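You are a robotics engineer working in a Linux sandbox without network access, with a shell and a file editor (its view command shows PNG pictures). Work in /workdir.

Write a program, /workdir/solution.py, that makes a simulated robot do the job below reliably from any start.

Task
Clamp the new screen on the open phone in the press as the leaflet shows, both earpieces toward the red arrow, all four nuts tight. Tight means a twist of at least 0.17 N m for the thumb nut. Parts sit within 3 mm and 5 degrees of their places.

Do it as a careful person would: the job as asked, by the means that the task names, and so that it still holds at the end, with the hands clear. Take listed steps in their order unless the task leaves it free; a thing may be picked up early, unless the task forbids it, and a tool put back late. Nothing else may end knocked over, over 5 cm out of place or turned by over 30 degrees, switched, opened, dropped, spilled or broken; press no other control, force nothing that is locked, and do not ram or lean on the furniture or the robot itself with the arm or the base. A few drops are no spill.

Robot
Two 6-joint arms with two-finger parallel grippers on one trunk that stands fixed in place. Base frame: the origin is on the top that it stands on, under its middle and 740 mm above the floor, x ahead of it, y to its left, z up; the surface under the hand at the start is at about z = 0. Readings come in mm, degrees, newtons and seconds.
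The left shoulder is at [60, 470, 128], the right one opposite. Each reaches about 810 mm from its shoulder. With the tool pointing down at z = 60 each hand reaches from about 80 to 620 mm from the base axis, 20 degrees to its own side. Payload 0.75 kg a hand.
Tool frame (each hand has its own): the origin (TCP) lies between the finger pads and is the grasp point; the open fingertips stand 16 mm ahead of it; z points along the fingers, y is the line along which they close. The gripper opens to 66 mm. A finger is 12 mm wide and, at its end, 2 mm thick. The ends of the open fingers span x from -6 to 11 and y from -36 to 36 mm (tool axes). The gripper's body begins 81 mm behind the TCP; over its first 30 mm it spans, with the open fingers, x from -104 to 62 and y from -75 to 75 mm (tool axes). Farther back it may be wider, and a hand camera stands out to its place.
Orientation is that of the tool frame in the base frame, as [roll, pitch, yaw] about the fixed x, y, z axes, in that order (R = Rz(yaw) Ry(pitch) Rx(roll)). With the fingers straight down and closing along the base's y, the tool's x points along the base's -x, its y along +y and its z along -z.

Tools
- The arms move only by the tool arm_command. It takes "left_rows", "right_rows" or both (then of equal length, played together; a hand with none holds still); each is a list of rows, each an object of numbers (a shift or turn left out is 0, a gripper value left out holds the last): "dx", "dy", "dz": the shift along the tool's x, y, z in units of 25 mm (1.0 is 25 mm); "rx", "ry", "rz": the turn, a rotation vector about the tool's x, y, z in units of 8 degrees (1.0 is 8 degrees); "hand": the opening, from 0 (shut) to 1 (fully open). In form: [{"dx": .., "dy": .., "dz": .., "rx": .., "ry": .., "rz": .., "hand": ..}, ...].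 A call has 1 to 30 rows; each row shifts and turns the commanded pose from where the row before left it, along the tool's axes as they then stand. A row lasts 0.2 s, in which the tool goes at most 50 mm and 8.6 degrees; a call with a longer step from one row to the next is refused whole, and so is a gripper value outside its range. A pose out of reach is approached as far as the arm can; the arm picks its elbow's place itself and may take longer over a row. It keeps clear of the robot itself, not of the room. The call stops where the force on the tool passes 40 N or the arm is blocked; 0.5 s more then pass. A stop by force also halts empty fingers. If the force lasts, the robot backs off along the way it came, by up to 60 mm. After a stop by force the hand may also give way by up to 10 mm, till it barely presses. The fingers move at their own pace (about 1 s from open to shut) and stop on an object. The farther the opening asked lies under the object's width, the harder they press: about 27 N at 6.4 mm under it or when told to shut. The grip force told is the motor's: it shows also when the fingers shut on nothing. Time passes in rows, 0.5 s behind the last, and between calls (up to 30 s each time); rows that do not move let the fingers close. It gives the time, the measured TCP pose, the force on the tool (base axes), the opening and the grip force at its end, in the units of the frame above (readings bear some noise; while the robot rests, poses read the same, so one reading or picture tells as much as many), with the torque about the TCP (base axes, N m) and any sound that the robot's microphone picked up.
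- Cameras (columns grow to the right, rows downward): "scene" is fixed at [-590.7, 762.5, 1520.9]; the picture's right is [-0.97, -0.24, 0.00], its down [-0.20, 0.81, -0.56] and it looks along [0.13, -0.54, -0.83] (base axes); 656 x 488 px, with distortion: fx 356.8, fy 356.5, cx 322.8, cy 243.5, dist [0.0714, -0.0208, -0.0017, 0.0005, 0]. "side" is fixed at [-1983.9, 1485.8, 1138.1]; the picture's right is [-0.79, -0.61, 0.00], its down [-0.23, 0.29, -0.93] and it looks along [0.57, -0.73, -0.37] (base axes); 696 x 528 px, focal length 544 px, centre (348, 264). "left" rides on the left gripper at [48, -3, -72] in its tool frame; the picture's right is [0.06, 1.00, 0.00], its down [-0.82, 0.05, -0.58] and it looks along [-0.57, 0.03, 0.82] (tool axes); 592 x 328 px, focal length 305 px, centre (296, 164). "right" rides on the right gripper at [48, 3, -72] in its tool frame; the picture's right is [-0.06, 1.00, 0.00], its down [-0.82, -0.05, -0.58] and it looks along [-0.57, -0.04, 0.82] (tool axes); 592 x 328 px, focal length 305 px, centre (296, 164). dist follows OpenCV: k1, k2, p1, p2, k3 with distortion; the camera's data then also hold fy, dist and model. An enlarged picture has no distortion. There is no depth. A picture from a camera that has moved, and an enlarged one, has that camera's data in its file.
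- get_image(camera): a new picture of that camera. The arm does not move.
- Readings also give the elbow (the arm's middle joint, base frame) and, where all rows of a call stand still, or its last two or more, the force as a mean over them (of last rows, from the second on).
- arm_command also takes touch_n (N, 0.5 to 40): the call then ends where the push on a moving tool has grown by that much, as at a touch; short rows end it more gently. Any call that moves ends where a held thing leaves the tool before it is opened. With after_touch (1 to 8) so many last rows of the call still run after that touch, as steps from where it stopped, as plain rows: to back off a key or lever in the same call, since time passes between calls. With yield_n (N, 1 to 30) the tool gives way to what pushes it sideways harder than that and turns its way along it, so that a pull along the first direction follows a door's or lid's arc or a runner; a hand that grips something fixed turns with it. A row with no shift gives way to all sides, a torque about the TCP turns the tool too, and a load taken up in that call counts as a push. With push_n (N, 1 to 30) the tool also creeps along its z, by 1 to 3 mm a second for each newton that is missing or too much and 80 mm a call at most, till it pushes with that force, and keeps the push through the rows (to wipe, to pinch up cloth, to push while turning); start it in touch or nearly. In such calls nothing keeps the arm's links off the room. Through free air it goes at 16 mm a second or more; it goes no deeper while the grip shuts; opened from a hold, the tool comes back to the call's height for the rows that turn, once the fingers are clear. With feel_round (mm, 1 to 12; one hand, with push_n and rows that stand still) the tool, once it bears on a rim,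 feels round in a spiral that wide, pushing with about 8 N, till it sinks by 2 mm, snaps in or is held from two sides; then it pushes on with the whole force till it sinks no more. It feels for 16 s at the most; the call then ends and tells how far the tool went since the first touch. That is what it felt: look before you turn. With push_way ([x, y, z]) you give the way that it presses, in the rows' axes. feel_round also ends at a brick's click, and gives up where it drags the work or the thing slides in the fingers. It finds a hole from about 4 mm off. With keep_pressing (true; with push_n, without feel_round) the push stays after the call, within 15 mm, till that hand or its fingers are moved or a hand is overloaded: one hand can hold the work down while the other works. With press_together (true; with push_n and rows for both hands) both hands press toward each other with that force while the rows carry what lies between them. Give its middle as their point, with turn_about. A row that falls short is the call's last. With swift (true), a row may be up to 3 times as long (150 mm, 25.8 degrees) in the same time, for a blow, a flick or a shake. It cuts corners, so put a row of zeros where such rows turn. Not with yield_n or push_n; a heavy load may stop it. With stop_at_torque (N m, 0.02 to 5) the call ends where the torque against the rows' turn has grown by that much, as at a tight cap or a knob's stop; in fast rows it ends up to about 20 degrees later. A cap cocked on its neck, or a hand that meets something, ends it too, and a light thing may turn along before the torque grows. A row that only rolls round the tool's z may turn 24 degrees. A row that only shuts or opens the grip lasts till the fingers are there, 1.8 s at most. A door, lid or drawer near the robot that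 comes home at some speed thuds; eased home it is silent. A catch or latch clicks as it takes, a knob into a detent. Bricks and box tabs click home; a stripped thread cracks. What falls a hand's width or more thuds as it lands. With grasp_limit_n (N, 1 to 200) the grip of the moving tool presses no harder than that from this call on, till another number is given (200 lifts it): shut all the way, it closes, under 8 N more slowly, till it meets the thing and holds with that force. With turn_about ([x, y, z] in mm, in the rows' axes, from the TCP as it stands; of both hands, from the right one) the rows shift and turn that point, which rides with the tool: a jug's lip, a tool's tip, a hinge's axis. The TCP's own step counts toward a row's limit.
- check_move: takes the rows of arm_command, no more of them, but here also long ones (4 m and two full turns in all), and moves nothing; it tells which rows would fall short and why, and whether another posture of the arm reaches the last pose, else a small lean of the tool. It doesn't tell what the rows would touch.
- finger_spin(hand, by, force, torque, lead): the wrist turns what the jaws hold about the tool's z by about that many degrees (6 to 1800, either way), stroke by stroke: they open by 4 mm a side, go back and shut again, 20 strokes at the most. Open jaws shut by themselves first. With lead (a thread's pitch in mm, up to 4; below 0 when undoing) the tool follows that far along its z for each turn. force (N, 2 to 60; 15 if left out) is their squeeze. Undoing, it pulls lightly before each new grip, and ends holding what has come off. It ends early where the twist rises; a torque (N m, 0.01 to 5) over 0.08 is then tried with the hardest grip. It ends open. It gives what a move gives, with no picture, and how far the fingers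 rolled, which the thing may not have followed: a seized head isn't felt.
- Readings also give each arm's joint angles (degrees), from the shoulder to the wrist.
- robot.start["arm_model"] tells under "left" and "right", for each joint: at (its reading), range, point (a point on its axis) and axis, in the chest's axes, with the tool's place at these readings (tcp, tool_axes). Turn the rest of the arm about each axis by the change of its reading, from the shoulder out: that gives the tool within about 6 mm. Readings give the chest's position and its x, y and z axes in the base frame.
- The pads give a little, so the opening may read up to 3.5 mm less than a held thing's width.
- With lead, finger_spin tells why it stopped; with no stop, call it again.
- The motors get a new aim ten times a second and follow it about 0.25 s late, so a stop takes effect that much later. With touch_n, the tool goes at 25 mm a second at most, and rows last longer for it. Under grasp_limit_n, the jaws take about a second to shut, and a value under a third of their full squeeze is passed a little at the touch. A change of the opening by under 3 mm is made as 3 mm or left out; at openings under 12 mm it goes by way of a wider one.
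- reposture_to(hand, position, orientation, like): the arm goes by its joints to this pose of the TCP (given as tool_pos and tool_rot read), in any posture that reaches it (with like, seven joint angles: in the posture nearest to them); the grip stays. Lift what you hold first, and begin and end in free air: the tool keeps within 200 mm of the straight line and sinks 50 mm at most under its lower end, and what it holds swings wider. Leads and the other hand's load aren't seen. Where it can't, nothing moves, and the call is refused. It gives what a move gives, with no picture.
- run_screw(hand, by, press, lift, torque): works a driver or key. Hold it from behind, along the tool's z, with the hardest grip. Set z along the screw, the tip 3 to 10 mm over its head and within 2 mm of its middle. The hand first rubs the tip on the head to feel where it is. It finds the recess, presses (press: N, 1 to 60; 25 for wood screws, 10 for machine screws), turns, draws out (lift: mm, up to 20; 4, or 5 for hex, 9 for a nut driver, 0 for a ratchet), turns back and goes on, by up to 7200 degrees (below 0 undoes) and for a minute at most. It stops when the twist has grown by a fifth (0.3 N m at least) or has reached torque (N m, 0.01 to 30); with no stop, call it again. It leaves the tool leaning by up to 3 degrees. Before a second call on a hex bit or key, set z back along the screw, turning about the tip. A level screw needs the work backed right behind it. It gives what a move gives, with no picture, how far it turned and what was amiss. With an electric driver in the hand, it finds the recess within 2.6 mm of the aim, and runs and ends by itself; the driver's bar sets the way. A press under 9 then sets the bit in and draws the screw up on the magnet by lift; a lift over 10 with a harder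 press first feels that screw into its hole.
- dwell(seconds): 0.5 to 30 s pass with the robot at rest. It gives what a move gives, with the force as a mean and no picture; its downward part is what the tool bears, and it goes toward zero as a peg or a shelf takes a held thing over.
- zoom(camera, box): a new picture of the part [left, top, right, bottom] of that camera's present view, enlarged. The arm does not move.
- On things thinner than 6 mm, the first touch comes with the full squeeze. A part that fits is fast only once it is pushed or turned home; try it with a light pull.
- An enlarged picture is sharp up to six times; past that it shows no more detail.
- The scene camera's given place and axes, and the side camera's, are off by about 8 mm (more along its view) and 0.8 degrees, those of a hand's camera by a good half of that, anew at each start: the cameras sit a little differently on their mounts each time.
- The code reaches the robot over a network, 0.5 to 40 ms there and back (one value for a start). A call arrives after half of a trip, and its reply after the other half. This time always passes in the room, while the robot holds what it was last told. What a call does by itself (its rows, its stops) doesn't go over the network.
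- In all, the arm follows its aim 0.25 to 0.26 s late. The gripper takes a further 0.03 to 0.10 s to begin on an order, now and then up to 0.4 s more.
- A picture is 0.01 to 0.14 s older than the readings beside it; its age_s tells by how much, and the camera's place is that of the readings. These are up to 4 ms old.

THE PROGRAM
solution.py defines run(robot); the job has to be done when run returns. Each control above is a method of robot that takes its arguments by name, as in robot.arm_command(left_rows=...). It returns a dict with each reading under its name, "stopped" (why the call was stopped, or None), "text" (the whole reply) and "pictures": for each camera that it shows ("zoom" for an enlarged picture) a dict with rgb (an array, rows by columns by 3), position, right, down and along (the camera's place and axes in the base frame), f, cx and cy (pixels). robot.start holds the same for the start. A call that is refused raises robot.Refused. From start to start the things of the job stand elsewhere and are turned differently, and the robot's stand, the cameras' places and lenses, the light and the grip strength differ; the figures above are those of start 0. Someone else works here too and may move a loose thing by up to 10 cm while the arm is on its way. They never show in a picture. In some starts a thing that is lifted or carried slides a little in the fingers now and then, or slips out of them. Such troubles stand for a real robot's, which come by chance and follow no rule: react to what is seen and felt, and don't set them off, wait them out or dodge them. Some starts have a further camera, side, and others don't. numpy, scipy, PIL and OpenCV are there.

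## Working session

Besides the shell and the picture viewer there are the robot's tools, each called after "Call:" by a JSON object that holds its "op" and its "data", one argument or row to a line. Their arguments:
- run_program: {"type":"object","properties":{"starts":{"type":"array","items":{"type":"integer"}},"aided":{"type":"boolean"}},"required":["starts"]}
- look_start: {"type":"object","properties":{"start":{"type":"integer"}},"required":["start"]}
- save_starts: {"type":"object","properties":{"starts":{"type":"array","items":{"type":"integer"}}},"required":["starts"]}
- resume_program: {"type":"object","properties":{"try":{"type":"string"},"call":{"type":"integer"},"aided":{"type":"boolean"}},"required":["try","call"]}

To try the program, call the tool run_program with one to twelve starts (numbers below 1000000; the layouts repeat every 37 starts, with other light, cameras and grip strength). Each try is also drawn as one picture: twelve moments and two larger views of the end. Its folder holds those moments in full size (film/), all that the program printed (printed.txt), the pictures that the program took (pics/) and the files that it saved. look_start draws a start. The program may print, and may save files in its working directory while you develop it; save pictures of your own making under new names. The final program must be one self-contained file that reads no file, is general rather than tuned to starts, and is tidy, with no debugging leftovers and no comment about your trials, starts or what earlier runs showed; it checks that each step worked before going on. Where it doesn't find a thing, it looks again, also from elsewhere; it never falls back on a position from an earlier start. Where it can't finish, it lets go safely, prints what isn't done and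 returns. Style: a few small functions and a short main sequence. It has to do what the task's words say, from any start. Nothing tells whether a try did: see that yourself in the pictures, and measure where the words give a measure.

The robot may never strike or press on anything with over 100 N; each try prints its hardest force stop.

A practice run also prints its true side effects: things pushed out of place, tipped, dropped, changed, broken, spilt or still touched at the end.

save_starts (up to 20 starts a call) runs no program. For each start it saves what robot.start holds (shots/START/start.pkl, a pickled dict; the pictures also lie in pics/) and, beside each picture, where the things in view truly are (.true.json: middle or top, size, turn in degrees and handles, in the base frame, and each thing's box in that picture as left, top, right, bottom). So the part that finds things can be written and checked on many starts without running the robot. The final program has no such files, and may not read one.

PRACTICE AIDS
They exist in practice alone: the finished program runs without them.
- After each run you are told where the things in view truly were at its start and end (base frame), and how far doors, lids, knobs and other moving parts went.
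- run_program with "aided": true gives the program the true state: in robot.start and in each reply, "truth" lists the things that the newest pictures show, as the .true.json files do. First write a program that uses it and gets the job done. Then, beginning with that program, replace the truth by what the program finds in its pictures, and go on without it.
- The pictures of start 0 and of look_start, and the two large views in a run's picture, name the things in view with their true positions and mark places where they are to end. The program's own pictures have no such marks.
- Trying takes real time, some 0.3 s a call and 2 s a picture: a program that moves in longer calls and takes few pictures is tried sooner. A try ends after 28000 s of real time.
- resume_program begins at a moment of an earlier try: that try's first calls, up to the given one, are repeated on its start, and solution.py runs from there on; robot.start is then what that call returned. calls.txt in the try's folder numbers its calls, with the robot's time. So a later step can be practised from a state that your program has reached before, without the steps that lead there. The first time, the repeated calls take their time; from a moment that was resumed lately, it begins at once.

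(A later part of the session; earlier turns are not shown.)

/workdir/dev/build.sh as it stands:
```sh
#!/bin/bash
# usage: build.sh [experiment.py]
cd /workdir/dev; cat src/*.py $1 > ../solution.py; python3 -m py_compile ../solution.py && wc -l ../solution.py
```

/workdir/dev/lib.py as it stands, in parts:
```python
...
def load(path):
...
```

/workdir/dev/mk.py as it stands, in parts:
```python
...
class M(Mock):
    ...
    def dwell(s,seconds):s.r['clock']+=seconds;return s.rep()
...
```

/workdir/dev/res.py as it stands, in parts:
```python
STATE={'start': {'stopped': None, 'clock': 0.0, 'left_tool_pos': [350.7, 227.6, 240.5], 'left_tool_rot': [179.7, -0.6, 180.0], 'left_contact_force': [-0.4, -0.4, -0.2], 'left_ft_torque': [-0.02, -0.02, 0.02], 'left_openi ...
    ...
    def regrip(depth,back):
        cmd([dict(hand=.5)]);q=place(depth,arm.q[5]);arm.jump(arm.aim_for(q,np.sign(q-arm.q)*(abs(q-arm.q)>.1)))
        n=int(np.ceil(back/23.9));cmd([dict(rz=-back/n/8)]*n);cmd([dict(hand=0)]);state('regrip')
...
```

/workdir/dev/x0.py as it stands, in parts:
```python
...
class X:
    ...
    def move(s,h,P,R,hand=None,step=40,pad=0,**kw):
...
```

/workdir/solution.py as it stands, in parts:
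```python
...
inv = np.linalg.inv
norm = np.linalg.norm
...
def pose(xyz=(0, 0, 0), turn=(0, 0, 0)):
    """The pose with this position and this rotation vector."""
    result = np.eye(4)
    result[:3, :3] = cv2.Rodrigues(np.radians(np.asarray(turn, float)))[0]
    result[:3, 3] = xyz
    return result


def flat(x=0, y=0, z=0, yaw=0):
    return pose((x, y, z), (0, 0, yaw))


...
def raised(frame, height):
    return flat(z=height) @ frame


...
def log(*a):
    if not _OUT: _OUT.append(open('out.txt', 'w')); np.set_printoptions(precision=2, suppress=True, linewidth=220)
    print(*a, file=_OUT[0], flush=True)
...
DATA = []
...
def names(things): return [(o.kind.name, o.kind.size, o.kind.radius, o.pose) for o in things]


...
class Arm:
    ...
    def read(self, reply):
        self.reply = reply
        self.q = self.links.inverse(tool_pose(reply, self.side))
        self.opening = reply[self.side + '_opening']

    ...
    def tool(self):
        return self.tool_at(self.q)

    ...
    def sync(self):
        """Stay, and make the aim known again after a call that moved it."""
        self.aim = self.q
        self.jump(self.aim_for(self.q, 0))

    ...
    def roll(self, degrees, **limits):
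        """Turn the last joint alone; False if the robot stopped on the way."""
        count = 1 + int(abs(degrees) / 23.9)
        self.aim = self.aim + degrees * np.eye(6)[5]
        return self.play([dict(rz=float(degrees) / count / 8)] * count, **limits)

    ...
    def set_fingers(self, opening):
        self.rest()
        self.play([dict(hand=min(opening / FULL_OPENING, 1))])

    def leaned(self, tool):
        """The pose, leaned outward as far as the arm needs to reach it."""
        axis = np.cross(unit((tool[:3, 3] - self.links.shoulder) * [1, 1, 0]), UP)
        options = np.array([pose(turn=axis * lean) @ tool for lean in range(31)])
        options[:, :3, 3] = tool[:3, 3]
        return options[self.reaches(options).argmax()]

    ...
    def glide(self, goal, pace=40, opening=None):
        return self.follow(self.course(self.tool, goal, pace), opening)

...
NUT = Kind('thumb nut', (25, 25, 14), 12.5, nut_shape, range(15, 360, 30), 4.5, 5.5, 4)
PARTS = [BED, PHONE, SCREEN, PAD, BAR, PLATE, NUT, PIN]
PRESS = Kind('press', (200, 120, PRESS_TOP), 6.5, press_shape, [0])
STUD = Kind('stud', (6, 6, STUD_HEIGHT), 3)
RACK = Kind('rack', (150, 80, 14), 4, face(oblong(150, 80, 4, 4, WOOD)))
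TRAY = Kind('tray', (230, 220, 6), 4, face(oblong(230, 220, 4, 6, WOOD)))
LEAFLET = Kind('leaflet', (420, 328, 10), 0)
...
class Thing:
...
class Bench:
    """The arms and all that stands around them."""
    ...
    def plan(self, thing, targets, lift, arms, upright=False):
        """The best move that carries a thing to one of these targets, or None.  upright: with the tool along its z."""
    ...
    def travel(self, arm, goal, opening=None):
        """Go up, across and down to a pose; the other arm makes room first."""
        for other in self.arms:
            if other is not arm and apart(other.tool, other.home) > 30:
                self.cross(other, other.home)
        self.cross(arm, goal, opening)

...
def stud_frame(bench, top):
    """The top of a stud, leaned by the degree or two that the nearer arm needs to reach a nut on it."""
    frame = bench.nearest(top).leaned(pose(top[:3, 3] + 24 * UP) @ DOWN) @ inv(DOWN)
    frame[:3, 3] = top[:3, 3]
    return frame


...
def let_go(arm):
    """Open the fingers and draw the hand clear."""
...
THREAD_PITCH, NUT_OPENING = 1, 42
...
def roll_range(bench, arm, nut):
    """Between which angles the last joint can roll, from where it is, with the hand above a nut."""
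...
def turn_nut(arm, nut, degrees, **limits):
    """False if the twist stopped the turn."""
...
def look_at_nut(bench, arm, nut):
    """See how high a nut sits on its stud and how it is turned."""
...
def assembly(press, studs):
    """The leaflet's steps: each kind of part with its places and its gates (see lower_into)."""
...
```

```bash
cd /workdir/dev; cat > mkres.py <<'EOF'
# usage: mkres.py RUN exp.py  -> builds ../solution.py: src + state of that run + experiment
import sys,pickle,os,numpy as np
D=pickle.load(open(f'../runs/{sys.argv[1]}/log.pkl','rb'))
def plain(x):
    if isinstance(x,np.ndarray):return x.tolist()
    if isinstance(x,dict):return {k:plain(v) for k,v in x.items()}
    if isinstance(x,(list,tuple)):return [plain(v) for v in x]
    return x.item() if isinstance(x,np.generic) else x
st=plain({k:v for k,v in D['start'].items() if k not in('text','truth')})
stock=[d for d in D['data'] if d[0]=='stock'][0][2]
open('res.py','w').write(f'\nSTATE={dict(start=st,cal=plain(D["cal"]),press=plain(D["press"]),fixtures=plain([(f[0],f[3]) for f in D["fixtures"][8:]]),stock=plain(stock))!r}\n'+'''
KN={k.name:k for k in PARTS+[PRESS,STUD,RACK,TRAY,LEAFLET]}
def resumed(robot,done=0):
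    """done: how many of the leaflet's steps count as seated"""
    class R:
        start=STATE['start'];Refused=robot.Refused
        def __getattr__(s,n):return getattr(robot,n)
    for p in R.start['pictures'].values():p['rgb']=np.zeros((328,592,3),np.uint8)
    b=Bench(R());now=robot.dwell(seconds=.5);press=b.press=np.array(STATE['press']);b.surveys=1
    for a in b.arms:
        a.offsets,a.mount,a.base=map(np.array,STATE['cal'][a.side]);a.read(now);a.sync()
    b.fixtures+=[Thing(KN[n],np.array(p)) for n,p in STATE['fixtures']];b.studs=[stud_frame(b,t.pose) for t in b.fixtures if t.kind is STUD]
    steps=assembly(press,b.studs)[:done];kinds=[s[0] for s in steps]
    b.things=[Thing(KN[n],np.array(p)) for n,p,_ in STATE['stock'] if KN[n] not in kinds]
    for k,places,_ in steps:
        for p in places: t=Thing(k,p);t.seated=True;b.things.append(t)
    b.dump=lambda:pickle.dump(dict(start=STATE['start'],data=DATA,press=press,fixtures=names(b.fixtures),cal={a.side:(a.offsets,a.mount,a.base) for a in b.arms}),open('log.pkl','wb'))
    return b
def run(robot):
    b=resumed(robot,DONE)
    try: experiment(b)
    except Exception:
        import traceback;log(traceback.format_exc());print(traceback.format_exc()[-500:])
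    b.dump()
'''+open(sys.argv[2]).read())
os.system('./build.sh res.py')
EOF
cat > x1.py <<'EOF'
DONE=8
def truth(arm,nut,tag):
    T=arm.robot.get_image(camera=arm.side)['truth'];n=[t for t in T if t['name']=='thumb nut' and norm(np.array(t['centre'][:2])-nut.pose[:2,3])<15]
    o=' '.join('%s%s'%(t['name'][-4:],np.array(t['centre'][:3]).astype(int).tolist()) for t in T if t['name'] in('pressure plate',))
    log('%-7s q6 %6.1f nut %s sum %s tq %5.2f op %.1f'%(tag,arm.q[5],(n[0]['yaw'],n[0]['centre'][2]) if n else None,round((n[0]['yaw']+arm.q[5])%360) if n else None,arm.reply[arm.side+'_ft_torque'][2],arm.opening),(inv(nut.pose)@arm.tool@flat(z=6.4))[:3,3].round(1),o,arm.reply['clock'])
    return (n[0]['yaw']+arm.q[5]) if n else None
def steps(arm,nut,size,count,tag):
    s0=truth(arm,nut,'shut')
    for i in range(count):
        if arm.q[5]>160:return False
        b4=arm.q[5];arm.roll(size);nut.pose=nut.pose@flat(z=-(arm.q[5]-b4)/360,yaw=b4-arm.q[5]);s=truth(arm,nut,tag)
        if s is not None and s0 is not None and abs((s-s0+180)%360-180)>5:return True
def experiment(b):
    nuts=[t for t in b.things if t.kind is NUT]
    for t in nuts:t.pose=raised(t.pose,-3.5)
    near=lambda x,y:min(nuts,key=lambda t:norm(t.pose[:2,3]-[x,y]))
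    for nut,size in((near(186,-44),12),(near(251,33),12)):
        arm=b.arms[0];move=b.plan(nut,nut.pose[None],4,[arm],True)
        b.travel(arm,arm.leaned(raised(nut.pose@move.grip,22)),NUT_OPENING);look_at_nut(b,arm,nut);arm.glide(raised(nut.pose@move.grip,12),5)
        low,high=roll_range(b,arm,nut)
        for k in range(2):
            regrip(arm,nut,low);truth(arm,nut,'shut');turn_nut(arm,nut,high-arm.q[5]);truth(arm,nut,'stroke')
        for k in range(3):
            regrip(arm,nut,low)
            if steps(arm,nut,size,30,'step'):break
        for k in range(2):
            arm.read(b.robot.dwell(seconds=3));truth(arm,nut,'dwell')
            arm.set_fingers(NUT_OPENING);truth(arm,nut,'open')
            for s in(1,3,10): arm.read(b.robot.dwell(seconds=s));truth(arm,nut,'dwell')
            look_at_nut(b,arm,nut);regrip(arm,nut,low);steps(arm,nut,4,30,'fine')
        let_go(arm);truth(arm,nut,'away')
        for s in(30,30): arm.read(b.robot.dwell(seconds=s));truth(arm,nut,'dwell')
EOF
python3 mkres.py 019_start16 x1.py
```

```text
1612 ../solution.py
```

Call:
{"op": "resume_program", "data": {
  "try": "019_start16",
  "call": 1286,
  "aided": true
}}

```text
start 16: the program ran to its end; ended at 1845 s after 382 calls; force stops 0; side effects: none; picture: runs/020_start16/film.png
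truly, at the start (base frame, mm): press bed middle [233.0, 333.0, 18.0], turned 0.0 degrees; open phone middle [180.0, 214.0, 18.0], turned -90.0 degrees; new screen middle [261.0, 215.0, 15.0], turned -91.0 degrees; press pad middle [336.0, 214.0, 18.0], turned -90.0 degrees; pressure plate middle [123.0, -176.0, 4.0], turned -136.0 degrees; guide pin middle [348.0, -174.0, 26.0], turned 90.0 degrees; guide pin middle [348.0, -212.0, 26.0], turned 90.0 degrees; guide pin middle [348.0, -250.0, 26.0], turned 90.0 degrees; guide pin middle [348.0, -288.0, 26.0], turned 90.0 degrees; clamp bar middle [303.0, 121.0, 5.0], turned -90.0 degrees; clamp bar middle [226.0, -384.0, 5.0], turned -80.0 degrees; thumb nut middle [65.0, -79.0, 7.0], turned 164.0 degrees; thumb nut middle [300.0, -20.0, 7.0], turned -26.0 degrees; thumb nut middle [251.0, -297.0, 7.0], turned -60.0 degrees; thumb nut middle [299.0, -108.0, 7.0], turned 0.0 degrees; leaflet middle [485.0, 25.0, 133.0], turned -90.0 degrees
truly, at the end (base frame, mm): press bed middle [219.0, -7.0, 22.0], turned -90.0 degrees; open phone middle [218.0, -6.0, 30.0], turned -90.0 degrees; new screen middle [218.0, -3.0, 35.0], turned -89.0 degrees; press pad middle [219.0, -4.0, 40.0], turned -90.0 degrees; pressure plate middle [217.0, -2.0, 48.0], turned -90.0 degrees; guide pin middle [204.0, 62.0, 28.0], turned 134.0 degrees; guide pin middle [204.0, -73.0, 28.0], turned 148.0 degrees; guide pin middle [233.0, 62.0, 28.0], turned 165.0 degrees; clamp bar middle [217.0, 32.0, 57.0], turned -90.0 degrees; clamp bar middle [217.0, -43.0, 57.0], turned -90.0 degrees; thumb nut middle [251.0, -44.0, 74.0], turned -31.0 degrees; thumb nut middle [185.0, -44.0, 69.0], turned 166.0 degrees; thumb nut middle [251.0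, 32.0, 69.0], turned -36.0 degrees; thumb nut middle [185.0, 32.0, 71.0], turned 165.0 degrees; leaflet middle [485.0, 25.0, 133.0], turned -90.0 degrees
```

```bash
cd /workdir/dev; ls; wc -l src/*; cat x1.py; cat ../runs/020_start16/out.txt | cut -c1-200 | head -150
```

```text
a1.py
a10.py
a11.py
a12.py
a13.py
a14.py
a15.py
a16.py
a17.py
a2.py
a3.py
a4.py
a5.py
a6.py
a7.py
a8.py
a9.py
b1.py
b10.py
b11.py
b12.py
b2.py
b3.py
b4.py
b5.py
b6.py
b7.py
b8.py
b9.py
build.sh
c1.py
c2.py
c3.py
c4.py
c5.py
c6.py
d1.py
d10.py
d11.py
d12.py
d13.py
d14.py
d15.py
d16.py
d2.py
d3.py
d4.py
d5.py
d6.py
d7.py
d8.py
d9.py
e1.py
e2.py
e3.py
e4.py
e5.py
e6.py
e7.py
e8.py
e9.py
ed.py
f1.py
f2.py
f3.py
f4.py
f5.py
g1.py
g2.py
kin.py
lib.py
mk.py
mkres.py
mock.py
pl.py
res.py
sight014.pkl
src
top.py
v0.py
x0.py
x1.py
  121 src/10_geometry.py
   12 src/11_debug.py
   71 src/15_shapes.py
   72 src/16_parts.py
  147 src/20_edges.py
  215 src/30_arm.py
   79 src/40_calibrate.py
   86 src/50_world.py
   53 src/55_search.py
  140 src/60_bench.py
   98 src/65_stock.py
   80 src/66_survey.py
  158 src/70_handling.py
   89 src/75_nuts.py
  133 src/80_job.py
 1554 total
DONE=8
def truth(arm,nut,tag):
    T=arm.robot.get_image(camera=arm.side)['truth'];n=[t for t in T if t['name']=='thumb nut' and norm(np.array(t['centre'][:2])-nut.pose[:2,3])<15]
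    o=' '.join('%s%s'%(t['name'][-4:],np.array(t['centre'][:3]).astype(int).tolist()) for t in T if t['name'] in('pressure plate',))
    log('%-7s q6 %6.1f nut %s sum %s tq %5.2f op %.1f'%(tag,arm.q[5],(n[0]['yaw'],n[0]['centre'][2]) if n else None,round((n[0]['yaw']+arm.q[5])%360) if n else None,arm.reply[arm.side+'_ft_torque'][2],arm.opening),(inv(nut.pose)@arm.tool@flat(z=6.4))[:3,3].round(1),o,arm.reply['clock'])
    return (n[0]['yaw']+arm.q[5]) if n else None
def steps(arm,nut,size,count,tag):
    s0=truth(arm,nut,'shut')
    for i in range(count):
        if arm.q[5]>160:return False
        b4=arm.q[5];arm.roll(size);nut.pose=nut.pose@flat(z=-(arm.q[5]-b4)/360,yaw=b4-arm.q[5]);s=truth(arm,nut,tag)
        if s is not None and s0 is not None and abs((s-s0+180)%360-180)>5:return True
def experiment(b):
    nuts=[t for t in b.things if t.kind is NUT]
    for t in nuts:t.pose=raised(t.pose,-3.5)
    near=lambda x,y:min(nuts,key=lambda t:norm(t.pose[:2,3]-[x,y]))
    for nut,size in((near(186,-44),12),(near(251,33),12)):
        arm=b.arms[0];move=b.plan(nut,nut.pose[None],4,[arm],True)
        b.travel(arm,arm.leaned(raised(nut.pose@move.grip,22)),NUT_OPENING);look_at_nut(b,arm,nut);arm.glide(raised(nut.pose@move.grip,12),5)
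        low,high=roll_range(b,arm,nut)
        for k in range(2):
            regrip(arm,nut,low);truth(arm,nut,'shut');turn_nut(arm,nut,high-arm.q[5]);truth(arm,nut,'stroke')
        for k in range(3):
            regrip(arm,nut,low)
            if steps(arm,nut,size,30,'step'):break
        for k in range(2):
            arm.read(b.robot.dwell(seconds=3));truth(arm,nut,'dwell')
            arm.set_fingers(NUT_OPENING);truth(arm,nut,'open')
            for s in(1,3,10): arm.read(b.robot.dwell(seconds=s));truth(arm,nut,'dwell')
            look_at_nut(b,arm,nut);regrip(arm,nut,low);steps(arm,nut,4,30,'fine')
        let_go(arm);truth(arm,nut,'away')
        for s in(30,30): arm.read(b.robot.dwell(seconds=s));truth(arm,nut,'dwell')
  refit thumb nut [  0.1   0.5   0.1   0.4   0.2 -10.5] z 78.4 lean 0 0.81 0.81 52
  nut [0.15 0.53 7.98] yaw 19.5 ray [ -9. -47. 101.]
   hover [-0.02  0.68  2.16] lag [-0.04 -0.18 -0.16  0.16  0.1  -0.42] bias [0. 0. 0. 0. 0. 0.]
   hover [0.28 0.07 0.46] lag [-0.08  0.03 -0.14  0.12  0.16  0.15] bias [-0.04 -0.16 -0.15  0.15  0.09 -0.38]
shut    q6 -143.4 nut (141.0, 71.0) sum 358 tq  0.01 op 22.7 [-0.3 -0.  -0.9] late[218, -5, 48] 1463.2
   turn 308 True q6 164 tq 0.03 op 22.2 [ 0.4  0.  -0.6] [1.0, 0.3, 0.2] 1466.3
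stroke  q6  164.3 nut (-163.0, 70.0) sum 1 tq  0.03 op 22.2 [ 0.4  0.  -0.6] late[218, -5, 48] 1466.3
   hover [ 0.07  0.16 -0.21] lag [ 0.07  0.19 -0.25 -0.18  0.29  0.18] bias [-0.04 -0.16 -0.15  0.15  0.09 -0.38]
shut    q6 -135.7 nut (-162.0, 70.0) sum 62 tq  0.01 op 23.5 [-0.   0.4  0.2] late[218, -5, 48] 1475.3
   turn 300 True q6 164 tq -0.02 op 23.5 [0.1 0.1 0.3] [-0.2, -2.7, 0.4] 1478.4
stroke  q6  164.3 nut (-103.0, 69.0) sum 61 tq -0.02 op 23.5 [0.1 0.1 0.3] late[218, -5, 48] 1478.4
   hover [0.07 0.36 0.15] lag [ 0.14  0.11 -0.2  -0.33  0.18  0.3 ] bias [-0.04 -0.16 -0.15  0.15  0.09 -0.38]
shut    q6 -135.9 nut (-100.0, 69.0) sum 124 tq  0.00 op 23.5 [ 0.2  0.9 -0.2] late[218, -5, 48] 1487.4
step    q6 -124.3 nut (-112.0, 69.0) sum 124 tq  0.04 op 23.5 [ 0.1  0.9 -0.2] late[218, -5, 48] 1488.2
step    q6 -112.3 nut (-124.0, 69.0) sum 124 tq  0.03 op 23.5 [ 0.1  1.  -0.2] late[218, -5, 48] 1489.1
step    q6 -100.1 nut (-136.0, 69.0) sum 124 tq  0.05 op 23.5 [ 0.   1.1 -0.2] late[218, -5, 48] 1490.0
step    q6  -88.4 nut (-147.0, 69.0) sum 125 tq  0.08 op 23.5 [ 0.1  0.9 -0. ] late[218, -5, 48] 1490.7
step    q6  -76.6 nut (-159.0, 69.0) sum 124 tq  0.10 op 23.5 [ 0.1  1.  -0.1] late[218, -5, 48] 1491.4
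step    q6  -64.4 nut (-171.0, 69.0) sum 125 tq  0.09 op 23.5 [ 0.  1. -0.] late[218, -5, 48] 1492.1
step    q6  -52.6 nut (177.0, 69.0) sum 124 tq  0.05 op 23.5 [ 0.1  1.1 -0. ] late[217, -5, 48] 1492.8
step    q6  -40.5 nut (165.0, 69.0) sum 125 tq  0.05 op 23.5 [-0.   1.1  0. ] late[217, -5, 48] 1493.6
step    q6  -28.7 nut (153.0, 69.0) sum 124 tq  0.11 op 23.5 [-0.1  1.  -0.2] late[217, -5, 48] 1494.3
step    q6  -16.7 nut (142.0, 69.0) sum 125 tq  0.15 op 23.5 [-0.1  0.9 -0.1] late[217, -5, 48] 1495.1
step    q6   -4.6 nut (130.0, 69.0) sum 125 tq  0.09 op 23.5 [-0.1  0.9 -0.2] late[217, -5, 48] 1495.8
step    q6    7.5 nut (119.0, 69.0) sum 126 tq  0.00 op 23.5 [-0.2  0.9 -0.2] late[217, -5, 48] 1496.5
step    q6   19.5 nut (107.0, 69.0) sum 126 tq  0.00 op 23.3 [-0.2  0.8 -0.2] late[217, -5, 48] 1497.2
step    q6   31.6 nut (95.0, 69.0) sum 127 tq  0.01 op 23.3 [-0.7  0.4  0. ] late[217, -5, 48] 1497.9
step    q6   43.5 nut (83.0, 69.0) sum 127 tq  0.04 op 23.3 [-0.6  0.4  0. ] late[217, -5, 48] 1498.6
step    q6   55.9 nut (71.0, 69.0) sum 127 tq  0.02 op 23.3 [-0.6  0.2 -0. ] late[217, -5, 48] 1499.3
step    q6   67.4 nut (61.0, 69.0) sum 128 tq  0.03 op 23.3 [-0.5  0.2  0. ] late[217, -5, 48] 1500.0
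step    q6   79.6 nut (56.0, 69.0) sum 136 tq  0.02 op 22.2 [-0.4 -0.4 -0.1] late[217, -5, 48] 1500.8
dwell   q6   79.8 nut (58.0, 69.0) sum 138 tq  0.07 op 22.0 [-0.3 -0.2 -0.2] late[217, -5, 48] 1504.3
open    q6   79.9 nut (81.0, 69.0) sum 161 tq -0.01 op 42.0 [-0.6 -0.4 -0.1] late[217, -5, 48] 1506.2
dwell   q6   79.9 nut (92.0, 69.0) sum 172 tq  0.01 op 42.0 [-0.7 -0.5  0.1] late[217, -5, 48] 1507.7
dwell   q6   79.9 nut (92.0, 69.0) sum 172 tq -0.04 op 42.0 [-0.7 -0.7  0.5] late[217, -5, 48] 1511.2
dwell   q6   80.0 nut (92.0, 69.0) sum 172 tq  0.02 op 42.0 [-1.  -0.9  1.3] late[217, -5, 48] 1521.8
  refit thumb nut [-0.3 -0.3  0.1 -0.   0.2 -4.3] z 76.2 lean 0 0.78 0.78 50
  nut [-0.14  0.44  5.8 ] yaw 2.0 ray [-49.   4.  79.]
   hover [ 0.27 -0.03  0.27] lag [ 0.04  0.06 -0.16 -0.19  0.21  0.35] bias [-0.04 -0.16 -0.15  0.15  0.09 -0.38]
shut    q6 -156.1 nut (92.0, 69.0) sum 296 tq  0.03 op 23.8 [ 0.3 -0.2 -0.2] late[217, -5, 48] 1530.7
fine    q6 -152.6 nut (88.0, 69.0) sum 295 tq  0.10 op 23.8 [ 0.3 -0.2 -0.3] late[217, -5, 48] 1531.5
fine    q6 -148.5 nut (85.0, 69.0) sum 296 tq  0.10 op 23.8 [ 0.3 -0.3 -0.3] late[217, -5, 48] 1532.2
fine    q6 -144.4 nut (80.0, 69.0) sum 296 tq  0.09 op 23.8 [ 0.3 -0.3 -0.2] late[217, -5, 48] 1532.9
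fine    q6 -140.7 nut (77.0, 69.0) sum 296 tq  0.15 op 23.8 [ 0.3 -0.2 -0.2] late[217, -5, 48] 1533.6
fine    q6 -136.9 nut (73.0, 69.0) sum 296 tq  0.13 op 23.8 [ 0.3 -0.2 -0.2] late[217, -5, 48] 1534.3
fine    q6 -132.9 nut (69.0, 69.0) sum 296 tq  0.09 op 23.8 [ 0.3 -0.3 -0.2] late[217, -5, 48] 1535.0
fine    q6 -128.6 nut (65.0, 69.0) sum 296 tq  0.05 op 23.8 [ 0.3 -0.3 -0.2] late[217, -5, 48] 1535.7
fine    q6 -124.3 nut (60.0, 69.0) sum 296 tq  0.12 op 23.8 [ 0.3 -0.4 -0.2] late[217, -5, 48] 1536.4
fine    q6 -120.9 nut (57.0, 69.0) sum 296 tq  0.08 op 23.8 [ 0.4 -0.4 -0.2] late[217, -5, 48] 1537.2
fine    q6 -116.7 nut (53.0, 69.0) sum 296 tq  0.10 op 23.8 [ 0.4 -0.3 -0.2] late[217, -5, 48] 1537.9
fine    q6 -112.9 nut (49.0, 69.0) sum 296 tq  0.10 op 23.8 [ 0.4 -0.3 -0.2] late[217, -5, 48] 1538.6
fine    q6 -108.6 nut (45.0, 69.0) sum 296 tq  0.08 op 23.8 [ 0.4 -0.4 -0.2] late[217, -5, 48] 1539.3
fine    q6 -104.7 nut (41.0, 69.0) sum 296 tq  0.08 op 23.8 [ 0.4 -0.3 -0.2] late[217, -5, 48] 1540.0
fine    q6 -100.9 nut (37.0, 69.0) sum 296 tq  0.12 op 23.8 [ 0.4 -0.4 -0.2] late[217, -5, 48] 1540.7
fine    q6  -96.4 nut (33.0, 69.0) sum 297 tq  0.14 op 23.8 [ 0.5 -0.4 -0.2] late[217, -5, 48] 1541.5
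fine    q6  -92.6 nut (29.0, 69.0) sum 296 tq  0.14 op 23.8 [ 0.5 -0.3 -0.2] late[217, -5, 48] 1542.2
fine    q6  -88.8 nut (26.0, 69.0) sum 297 tq  0.13 op 23.8 [ 0.4 -0.3 -0.2] late[217, -5, 48] 1542.9
fine    q6  -84.6 nut (23.0, 69.0) sum 298 tq  0.12 op 23.8 [ 0.3 -0.3 -0.2] late[217, -4, 48] 1543.7
fine    q6  -80.5 nut (22.0, 69.0) sum 301 tq  0.10 op 23.8 [ 0.2 -0.3 -0.2] late[217, -4, 48] 1544.4
dwell   q6  -80.3 nut (39.0, 69.0) sum 319 tq  0.10 op 22.0 [-1.1 -0.  -0.3] late[217, -4, 48] 1547.9
open    q6  -80.3 nut (89.0, 69.0) sum 9 tq -0.03 op 42.0 [-0.9  0.  -0.3] late[217, -3, 48] 1549.7
dwell   q6  -80.4 nut (153.0, 69.0) sum 73 tq  0.04 op 42.0 [-0.9  0.1 -0.2] late[217, -3, 48] 1551.2
dwell   q6  -80.4 nut (159.0, 69.0) sum 79 tq  0.02 op 42.0 [-0.8  0.4 -0.1] late[217, -3, 48] 1554.8
dwell   q6  -80.4 nut (159.0, 69.0) sum 79 tq -0.01 op 42.0 [-1.2  0.4  0.4] late[217, -3, 48] 1565.3
  refit thumb nut [ 0.3 -0.2  0.4 -0.1 -0.2 -7.3] z 76.4 lean 0 0.73 0.73 47
  nut [-0.23  0.27  5.99] yaw 9.2 ray [ 45. -22.  77.]
   hover [-0.23  0.06 -0.24] lag [ 0.14  0.1  -0.11 -0.25  0.15  0.34] bias [-0.04 -0.16 -0.15  0.15  0.09 -0.38]
shut    q6 -133.2 nut (161.0, 69.0) sum 28 tq -0.01 op 23.8 [ 0.2 -0.2  0.1] late[217, -3, 48] 1572.8
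fine    q6 -129.3 nut (157.0, 69.0) sum 28 tq  0.03 op 23.8 [ 0.2 -0.3  0.2] late[217, -3, 48] 1573.5
fine    q6 -125.9 nut (154.0, 69.0) sum 28 tq  0.09 op 23.8 [ 0.2 -0.3  0.2] late[217, -3, 48] 1574.3
fine    q6 -121.8 nut (150.0, 69.0) sum 28 tq  0.12 op 23.8 [ 0.3 -0.3  0.2] late[217, -3, 48] 1575.0
fine    q6 -117.7 nut (146.0, 69.0) sum 28 tq  0.12 op 23.8 [ 0.2 -0.2  0.2] late[217, -3, 48] 1575.7
fine    q6 -113.9 nut (142.0, 69.0) sum 28 tq  0.10 op 23.8 [ 0.2 -0.2  0.2] late[217, -3, 48] 1576.4
fine    q6 -109.5 nut (137.0, 69.0) sum 27 tq  0.02 op 23.8 [ 0.3 -0.2  0.1] late[217, -3, 48] 1577.1
fine    q6 -105.9 nut (134.0, 69.0) sum 28 tq  0.14 op 23.8 [ 0.3 -0.2  0.1] late[217, -3, 48] 1577.8
fine    q6 -101.9 nut (130.0, 69.0) sum 28 tq  0.10 op 23.8 [ 0.4 -0.2  0.1] late[217, -3, 48] 1578.5
fine    q6  -97.9 nut (126.0, 69.0) sum 28 tq  0.13 op 23.8 [ 0.4 -0.1  0.1] late[217, -3, 48] 1579.2
fine    q6  -93.9 nut (122.0, 69.0) sum 28 tq  0.11 op 23.8 [ 0.4 -0.1  0.2] late[217, -3, 48] 1580.0
fine    q6  -89.8 nut (118.0, 69.0) sum 28 tq  0.13 op 23.8 [ 0.4 -0.1  0.2] late[217, -3, 48] 1580.7
fine    q6  -85.5 nut (114.0, 69.0) sum 28 tq  0.10 op 23.8 [ 0.4 -0.1  0.2] late[217, -4, 48] 1581.4
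fine    q6  -81.7 nut (111.0, 69.0) sum 29 tq  0.12 op 23.8 [ 0.4 -0.   0.2] late[217, -4, 48] 1582.1
fine    q6  -77.8 nut (107.0, 69.0) sum 29 tq  0.16 op 23.8 [ 0.4 -0.   0.2] late[217, -4, 48] 1582.8
fine    q6  -73.7 nut (103.0, 69.0) sum 29 tq  0.13 op 23.8 [0.4 0.  0.2] late[217, -4, 48] 1583.5
fine    q6  -69.6 nut (100.0, 69.0) sum 30 tq  0.16 op 23.8 [0.4 0.  0.1] late[217, -4, 48] 1584.2
fine    q6  -65.6 nut (96.0, 69.0) sum 30 tq  0.09 op 23.8 [0.4 0.1 0.1] late[217, -4, 48] 1585.0
fine    q6  -61.9 nut (92.0, 69.0) sum 30 tq  0.13 op 23.8 [ 0.4 -0.   0.1] late[217, -4, 48] 1585.7
fine    q6  -57.8 nut (89.0, 69.0) sum 31 tq  0.16 op 23.8 [0.3 0.  0.2] late[217, -3, 48] 1586.4
fine    q6  -53.9 nut (85.0, 69.0) sum 31 tq  0.18 op 23.8 [0.3 0.  0.2] late[217, -3, 48] 1587.1
fine    q6  -49.8 nut (82.0, 69.0) sum 32 tq  0.12 op 23.8 [ 0.2 -0.1  0.2] late[217, -3, 48] 1587.8
fine    q6  -45.8 nut (78.0, 69.0) sum 32 tq  0.12 op 23.8 [ 0.1 -0.1  0.2] late[217, -3, 48] 1588.7
fine    q6  -42.0 nut (76.0, 69.0) sum 34 tq  0.13 op 23.5 [-0.  -0.3  0.1] late[217, -3, 48] 1589.4
away    q6  -42.1 nut (164.0, 69.0) sum 122 tq -0.03 op 66.0 [ 1.2 -1.1 54.9] late[218, -3, 48] 1593.7
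dwell   q6  -42.2 nut (165.0, 69.0) sum 123 tq -0.03 op 66.0 [ 2.9 -2.1 63.6] late[218, -3, 48] 1624.2
dwell   q6  -42.2 nut (165.0, 69.0) sum 123 tq -0.01 op 66.0 [ 3.2 -2.4 66.3] late[218, -3, 48] 1654.7
  refit thumb nut [-0.1 -0.2 -0.1  0.3  0.2 -0. ] z 78.2 lean 0 0.66 0.66 42
  nut [-0.09 -0.2   7.84] yaw 30.0 ray [-12. -47.  99.]
   hover [0.22 0.41 1.34] lag [ 0.05  0.18 -0.58 -0.14  0.51  0.25] bias [-0.04 -0.16 -0.15  0.15  0.09 -0.38]
   hover [-0.38 -0.1  -0.35] lag [ 0.01 -0.23  0.48  0.06 -0.44 -0.19] bias [ 0.    0.   -0.67  0.02  0.55 -0.15]
shut    q6 -157.7 nut (30.0, 71.0) sum 232 tq -0.03 op 22.9 [ 0.3 -0.   0.2] late[218, -3, 48] 1669.0
   turn 322 True q6 164 tq 0.08 op 22.4 [0.  0.3 0.3] [4.7, 10.6, 0.5] 1672.4
stroke  q6  164.5 nut (65.0, 70.0) sum 229 tq  0.08 op 22.4 [0.  0.3 0.3] late[218, -3, 48] 1672.4
   hover [ 0.42 -0.2  -1.05] lag [-0.02 -0.02  0.24 -0.08 -0.26 -0.07] bias [ 0.    0.   -0.67  0.02  0.55 -0.15]
shut    q6 -135.7 nut (67.0, 70.0) sum 291 tq -0.01 op 23.8 [-0.4 -0.5 -0. ] late[218, -3, 48] 1681.5
   turn 300 True q6 164 tq 0.05 op 23.8 [-0.4  0.1  0.2] [-0.7, -1.5, 0.1] 1684.6
stroke  q6  164.2 nut (127.0, 69.0) sum 291 tq  0.05 op 23.8 [-0.4  0.1  0.2] late[218, -2, 48] 1684.6
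   hover [-0.18  0.   -1.59] lag [ 0.05  0.12  0.08 -0.08 -0.11  0.02] bias [ 0.    0.   -0.67  0.02  0.55 -0.15]
   hover [ 0.22 -0.29  0.22] lag [-0.06 -0.23  0.37  0.06 -0.32 -0.1 ] bias [ 0.05  0.11 -0.6  -0.06  0.46 -0.13]
shut    q6 -135.8 nut (127.0, 69.0) sum 351 tq -0.04 op 22.9 [-0.3 -0.3 -1.7] late[218, -2, 48] 1696.5
step    q6 -124.7 nut (120.0, 69.0) sum 355 tq  0.08 op 22.4 [-0.6 -0.6 -1.7] late[218, -2, 48] 1697.2
step    q6 -112.5 nut (108.0, 69.0) sum 355 tq  0.07 op 22.2 [-0.5 -0.9 -1.7] late[218, -2, 48] 1697.9
step    q6 -100.5 nut (96.0, 69.0) sum 355 tq  0.10 op 22.2 [-0.5 -0.9 -1.6] late[218, -2, 48] 1698.6
step    q6  -88.7 nut (85.0, 69.0) sum 356 tq  0.11 op 22.2 [-0.4 -1.  -1.7] late[218, -2, 48] 1699.3
dwell   q6  -88.0 nut (85.0, 69.0) sum 357 tq  0.01 op 22.2 [-0.4 -1.  -1.6] late[218, -2, 48] 1702.8
open    q6  -88.0 nut (85.0, 69.0) sum 357 tq  0.01 op 42.2 [-0.3 -1.1 -1.5] late[218, -2, 48] 1704.5
dwell   q6  -88.0 nut (85.0, 69.0) sum 357 tq  0.02 op 42.2 [-0.3 -1.1 -1.4] late[218, -2, 48] 1706.0
dwell   q6  -88.1 nut (85.0, 69.0) sum 357 tq  0.07 op 42.2 [ 0.  -0.7 -1. ] late[218, -2, 48] 1709.5
dwell   q6  -88.0 nut (85.0, 69.0) sum 357 tq  0.06 op 42.2 [ 0.2 -0.1 -0.2] late[218, -2, 48] 1720.0
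  refit thumb nut [-0.1 -0.1  0.1  0.2  0.1  3.9] z 76.5 lean 0 0.72 0.72 46
  nut [-0.03 -0.12  6.06] yaw 24.6 ray [ 45. -17.  77.]
   hover [-0.09 -0.49 -0.13] lag [-0.04 -0.29  0.54  0.08 -0.43 -0.29] bias [ 0.05  0.11 -0.6  -0.06  0.46 -0.13]
shut    q6 -152.4 nut (85.0, 69.0) sum 293 tq -0.06 op 23.8 [-0.2 -0.3 -1.2] late[218, -2, 48] 1727.7
fine    q6 -148.8 nut (81.0, 69.0) sum 292 tq  0.13 op 23.8 [-0.2 -0.3 -1.2] late[218, -2, 48] 1728.4
fine    q6 -144.9 nut (77.0, 69.0) sum 292 tq  0.12 op 23.8 [-0.3 -0.2 -1.1] late[218, -2, 48] 1729.1
fine    q6 -140.9 nut (73.0, 69.0) sum 292 tq  0.11 op 23.8 [-0.3 -0.2 -1.1] late[218, -2, 48] 1729.8
fine    q6 -136.9 nut (69.0, 69.0) sum 292 tq  0.08 op 23.8 [-0.2 -0.3 -1.1] late[218, -2, 48] 1730.5
fine    q6 -133.0 nut (65.0, 69.0) sum 292 tq  0.14 op 23.8 [-0.2 -0.3 -1.1] late[218, -2, 48] 1731.3
fine    q6 -129.0 nut (61.0, 69.0) sum 292 tq  0.18 op 23.8 [-0.2 -0.3 -1.1] late[218, -2, 48] 1732.0
fine    q6 -125.0 nut (57.0, 69.0) sum 292 tq  0.12 op 23.8 [-0.2 -0.3 -1.1] late[217, -2, 48] 1732.7
fine    q6 -121.1 nut (54.0, 69.0) sum 293 tq  0.16 op 23.8 [-0.2 -0.3 -1.2] late[217, -2, 48] 1733.4
fine    q6 -116.8 nut (49.0, 69.0) sum 292 tq  0.13 op 23.8 [-0.1 -0.2 -1.2] late[217, -2, 48] 1734.2
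fine    q6 -113.1 nut (46.0, 69.0) sum 293 tq  0.14 op 23.8 [-0.1 -0.3 -1.2] late[217, -2, 48] 1735.0
fine    q6 -109.0 nut (42.0, 69.0) sum 293 tq  0.16 op 23.8 [-0.1 -0.4 -1.2] late[217, -2, 48] 1735.8
fine    q6 -105.3 nut (38.0, 69.0) sum 293 tq  0.17 op 23.8 [-0.1 -0.3 -1.1] late[217, -2, 48] 1736.5
fine    q6 -101.3 nut (34.0, 69.0) sum 293 tq  0.21 op 23.8 [-0.  -0.3 -1.1] late[217, -2, 48] 1737.2
fine    q6  -97.0 nut (30.0, 69.0) sum 293 tq  0.14 op 23.8 [-0.  -0.3 -1.1] late[217, -2, 48] 1737.9
fine    q6  -93.0 nut (26.0, 69.0) sum 293 tq  0.13 op 23.8 [ 0.  -0.3 -1.1] late[217, -2, 48] 1738.6
fine    q6  -89.1 nut (22.0, 69.0) sum 293 tq  0.20 op 23.8 [ 0.  -0.3 -1.1] late[217, -2, 48] 1739.3
fine    q6  -85.0 nut (18.0, 69.0) sum 293 tq  0.17 op 23.8 [ 0.  -0.3 -1.1] late[217, -2, 48] 1740.0
fine    q6  -81.3 nut (14.0, 69.0) sum 293 tq  0.17 op 23.8 [ 0.1 -0.3 -1.1] late[217, -2, 48] 1740.8
fine    q6  -77.2 nut (10.0, 69.0) sum 293 tq  0.15 op 23.8 [ 0.1 -0.2 -1.2] late[217, -2, 48] 1741.5
fine    q6  -73.2 nut (6.0, 69.0) sum 293 tq  0.18 op 23.8 [ 0.1 -0.2 -1.2] late[217, -2, 48] 1742.2
fine    q6  -69.2 nut (2.0, 69.0) sum 293 tq  0.15 op 23.8 [ 0.1 -0.2 -1.1] late[217, -2, 48] 1742.9
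fine    q6  -65.2 nut (-2.0, 69.0) sum 293 tq  0.20 op 23.8 [ 0.1 -0.2 -1.1] late[217, -2, 48] 1743.6
fine    q6  -61.4 nut (-6.0, 69.0) sum 293 tq  0.17 op 23.8 [ 0.2 -0.2 -1.1] late[217, -2, 48] 1744.3
fine    q6  -57.5 nut (-10.0, 69.0) sum 293 tq  0.21 op 23.8 [ 0.2 -0.1 -1.1] late[217, -2, 48] 1745.1
fine    q6  -53.3 nut (-14.0, 69.0) sum 293 tq  0.21 op 23.8 [ 0.2 -0.1 -1.1] late[217, -2, 48] 1745.8
fine    q6  -49.3 nut (-18.0, 69.0) sum 293 tq  0.20 op 23.8 [ 0.2 -0.1 -1.1] late[217, -2, 48] 1746.5
fine    q6  -45.1 nut (-22.0, 69.0) sum 293 tq  0.22 op 23.8 [ 0.3 -0.1 -1.1] late[217, -2, 48] 1747.2
fine    q6  -41.3 nut (-26.0, 69.0) sum 293 tq  0.22 op 23.8 [ 0.3 -0.1 -1.1] late[217, -2, 48] 1747.9
fine    q6  -37.6 nut (-29.0, 69.0) sum 293 tq  0.20 op 23.8 [ 0.3 -0.1 -1.1] late[217, -2, 48] 1748.7
```

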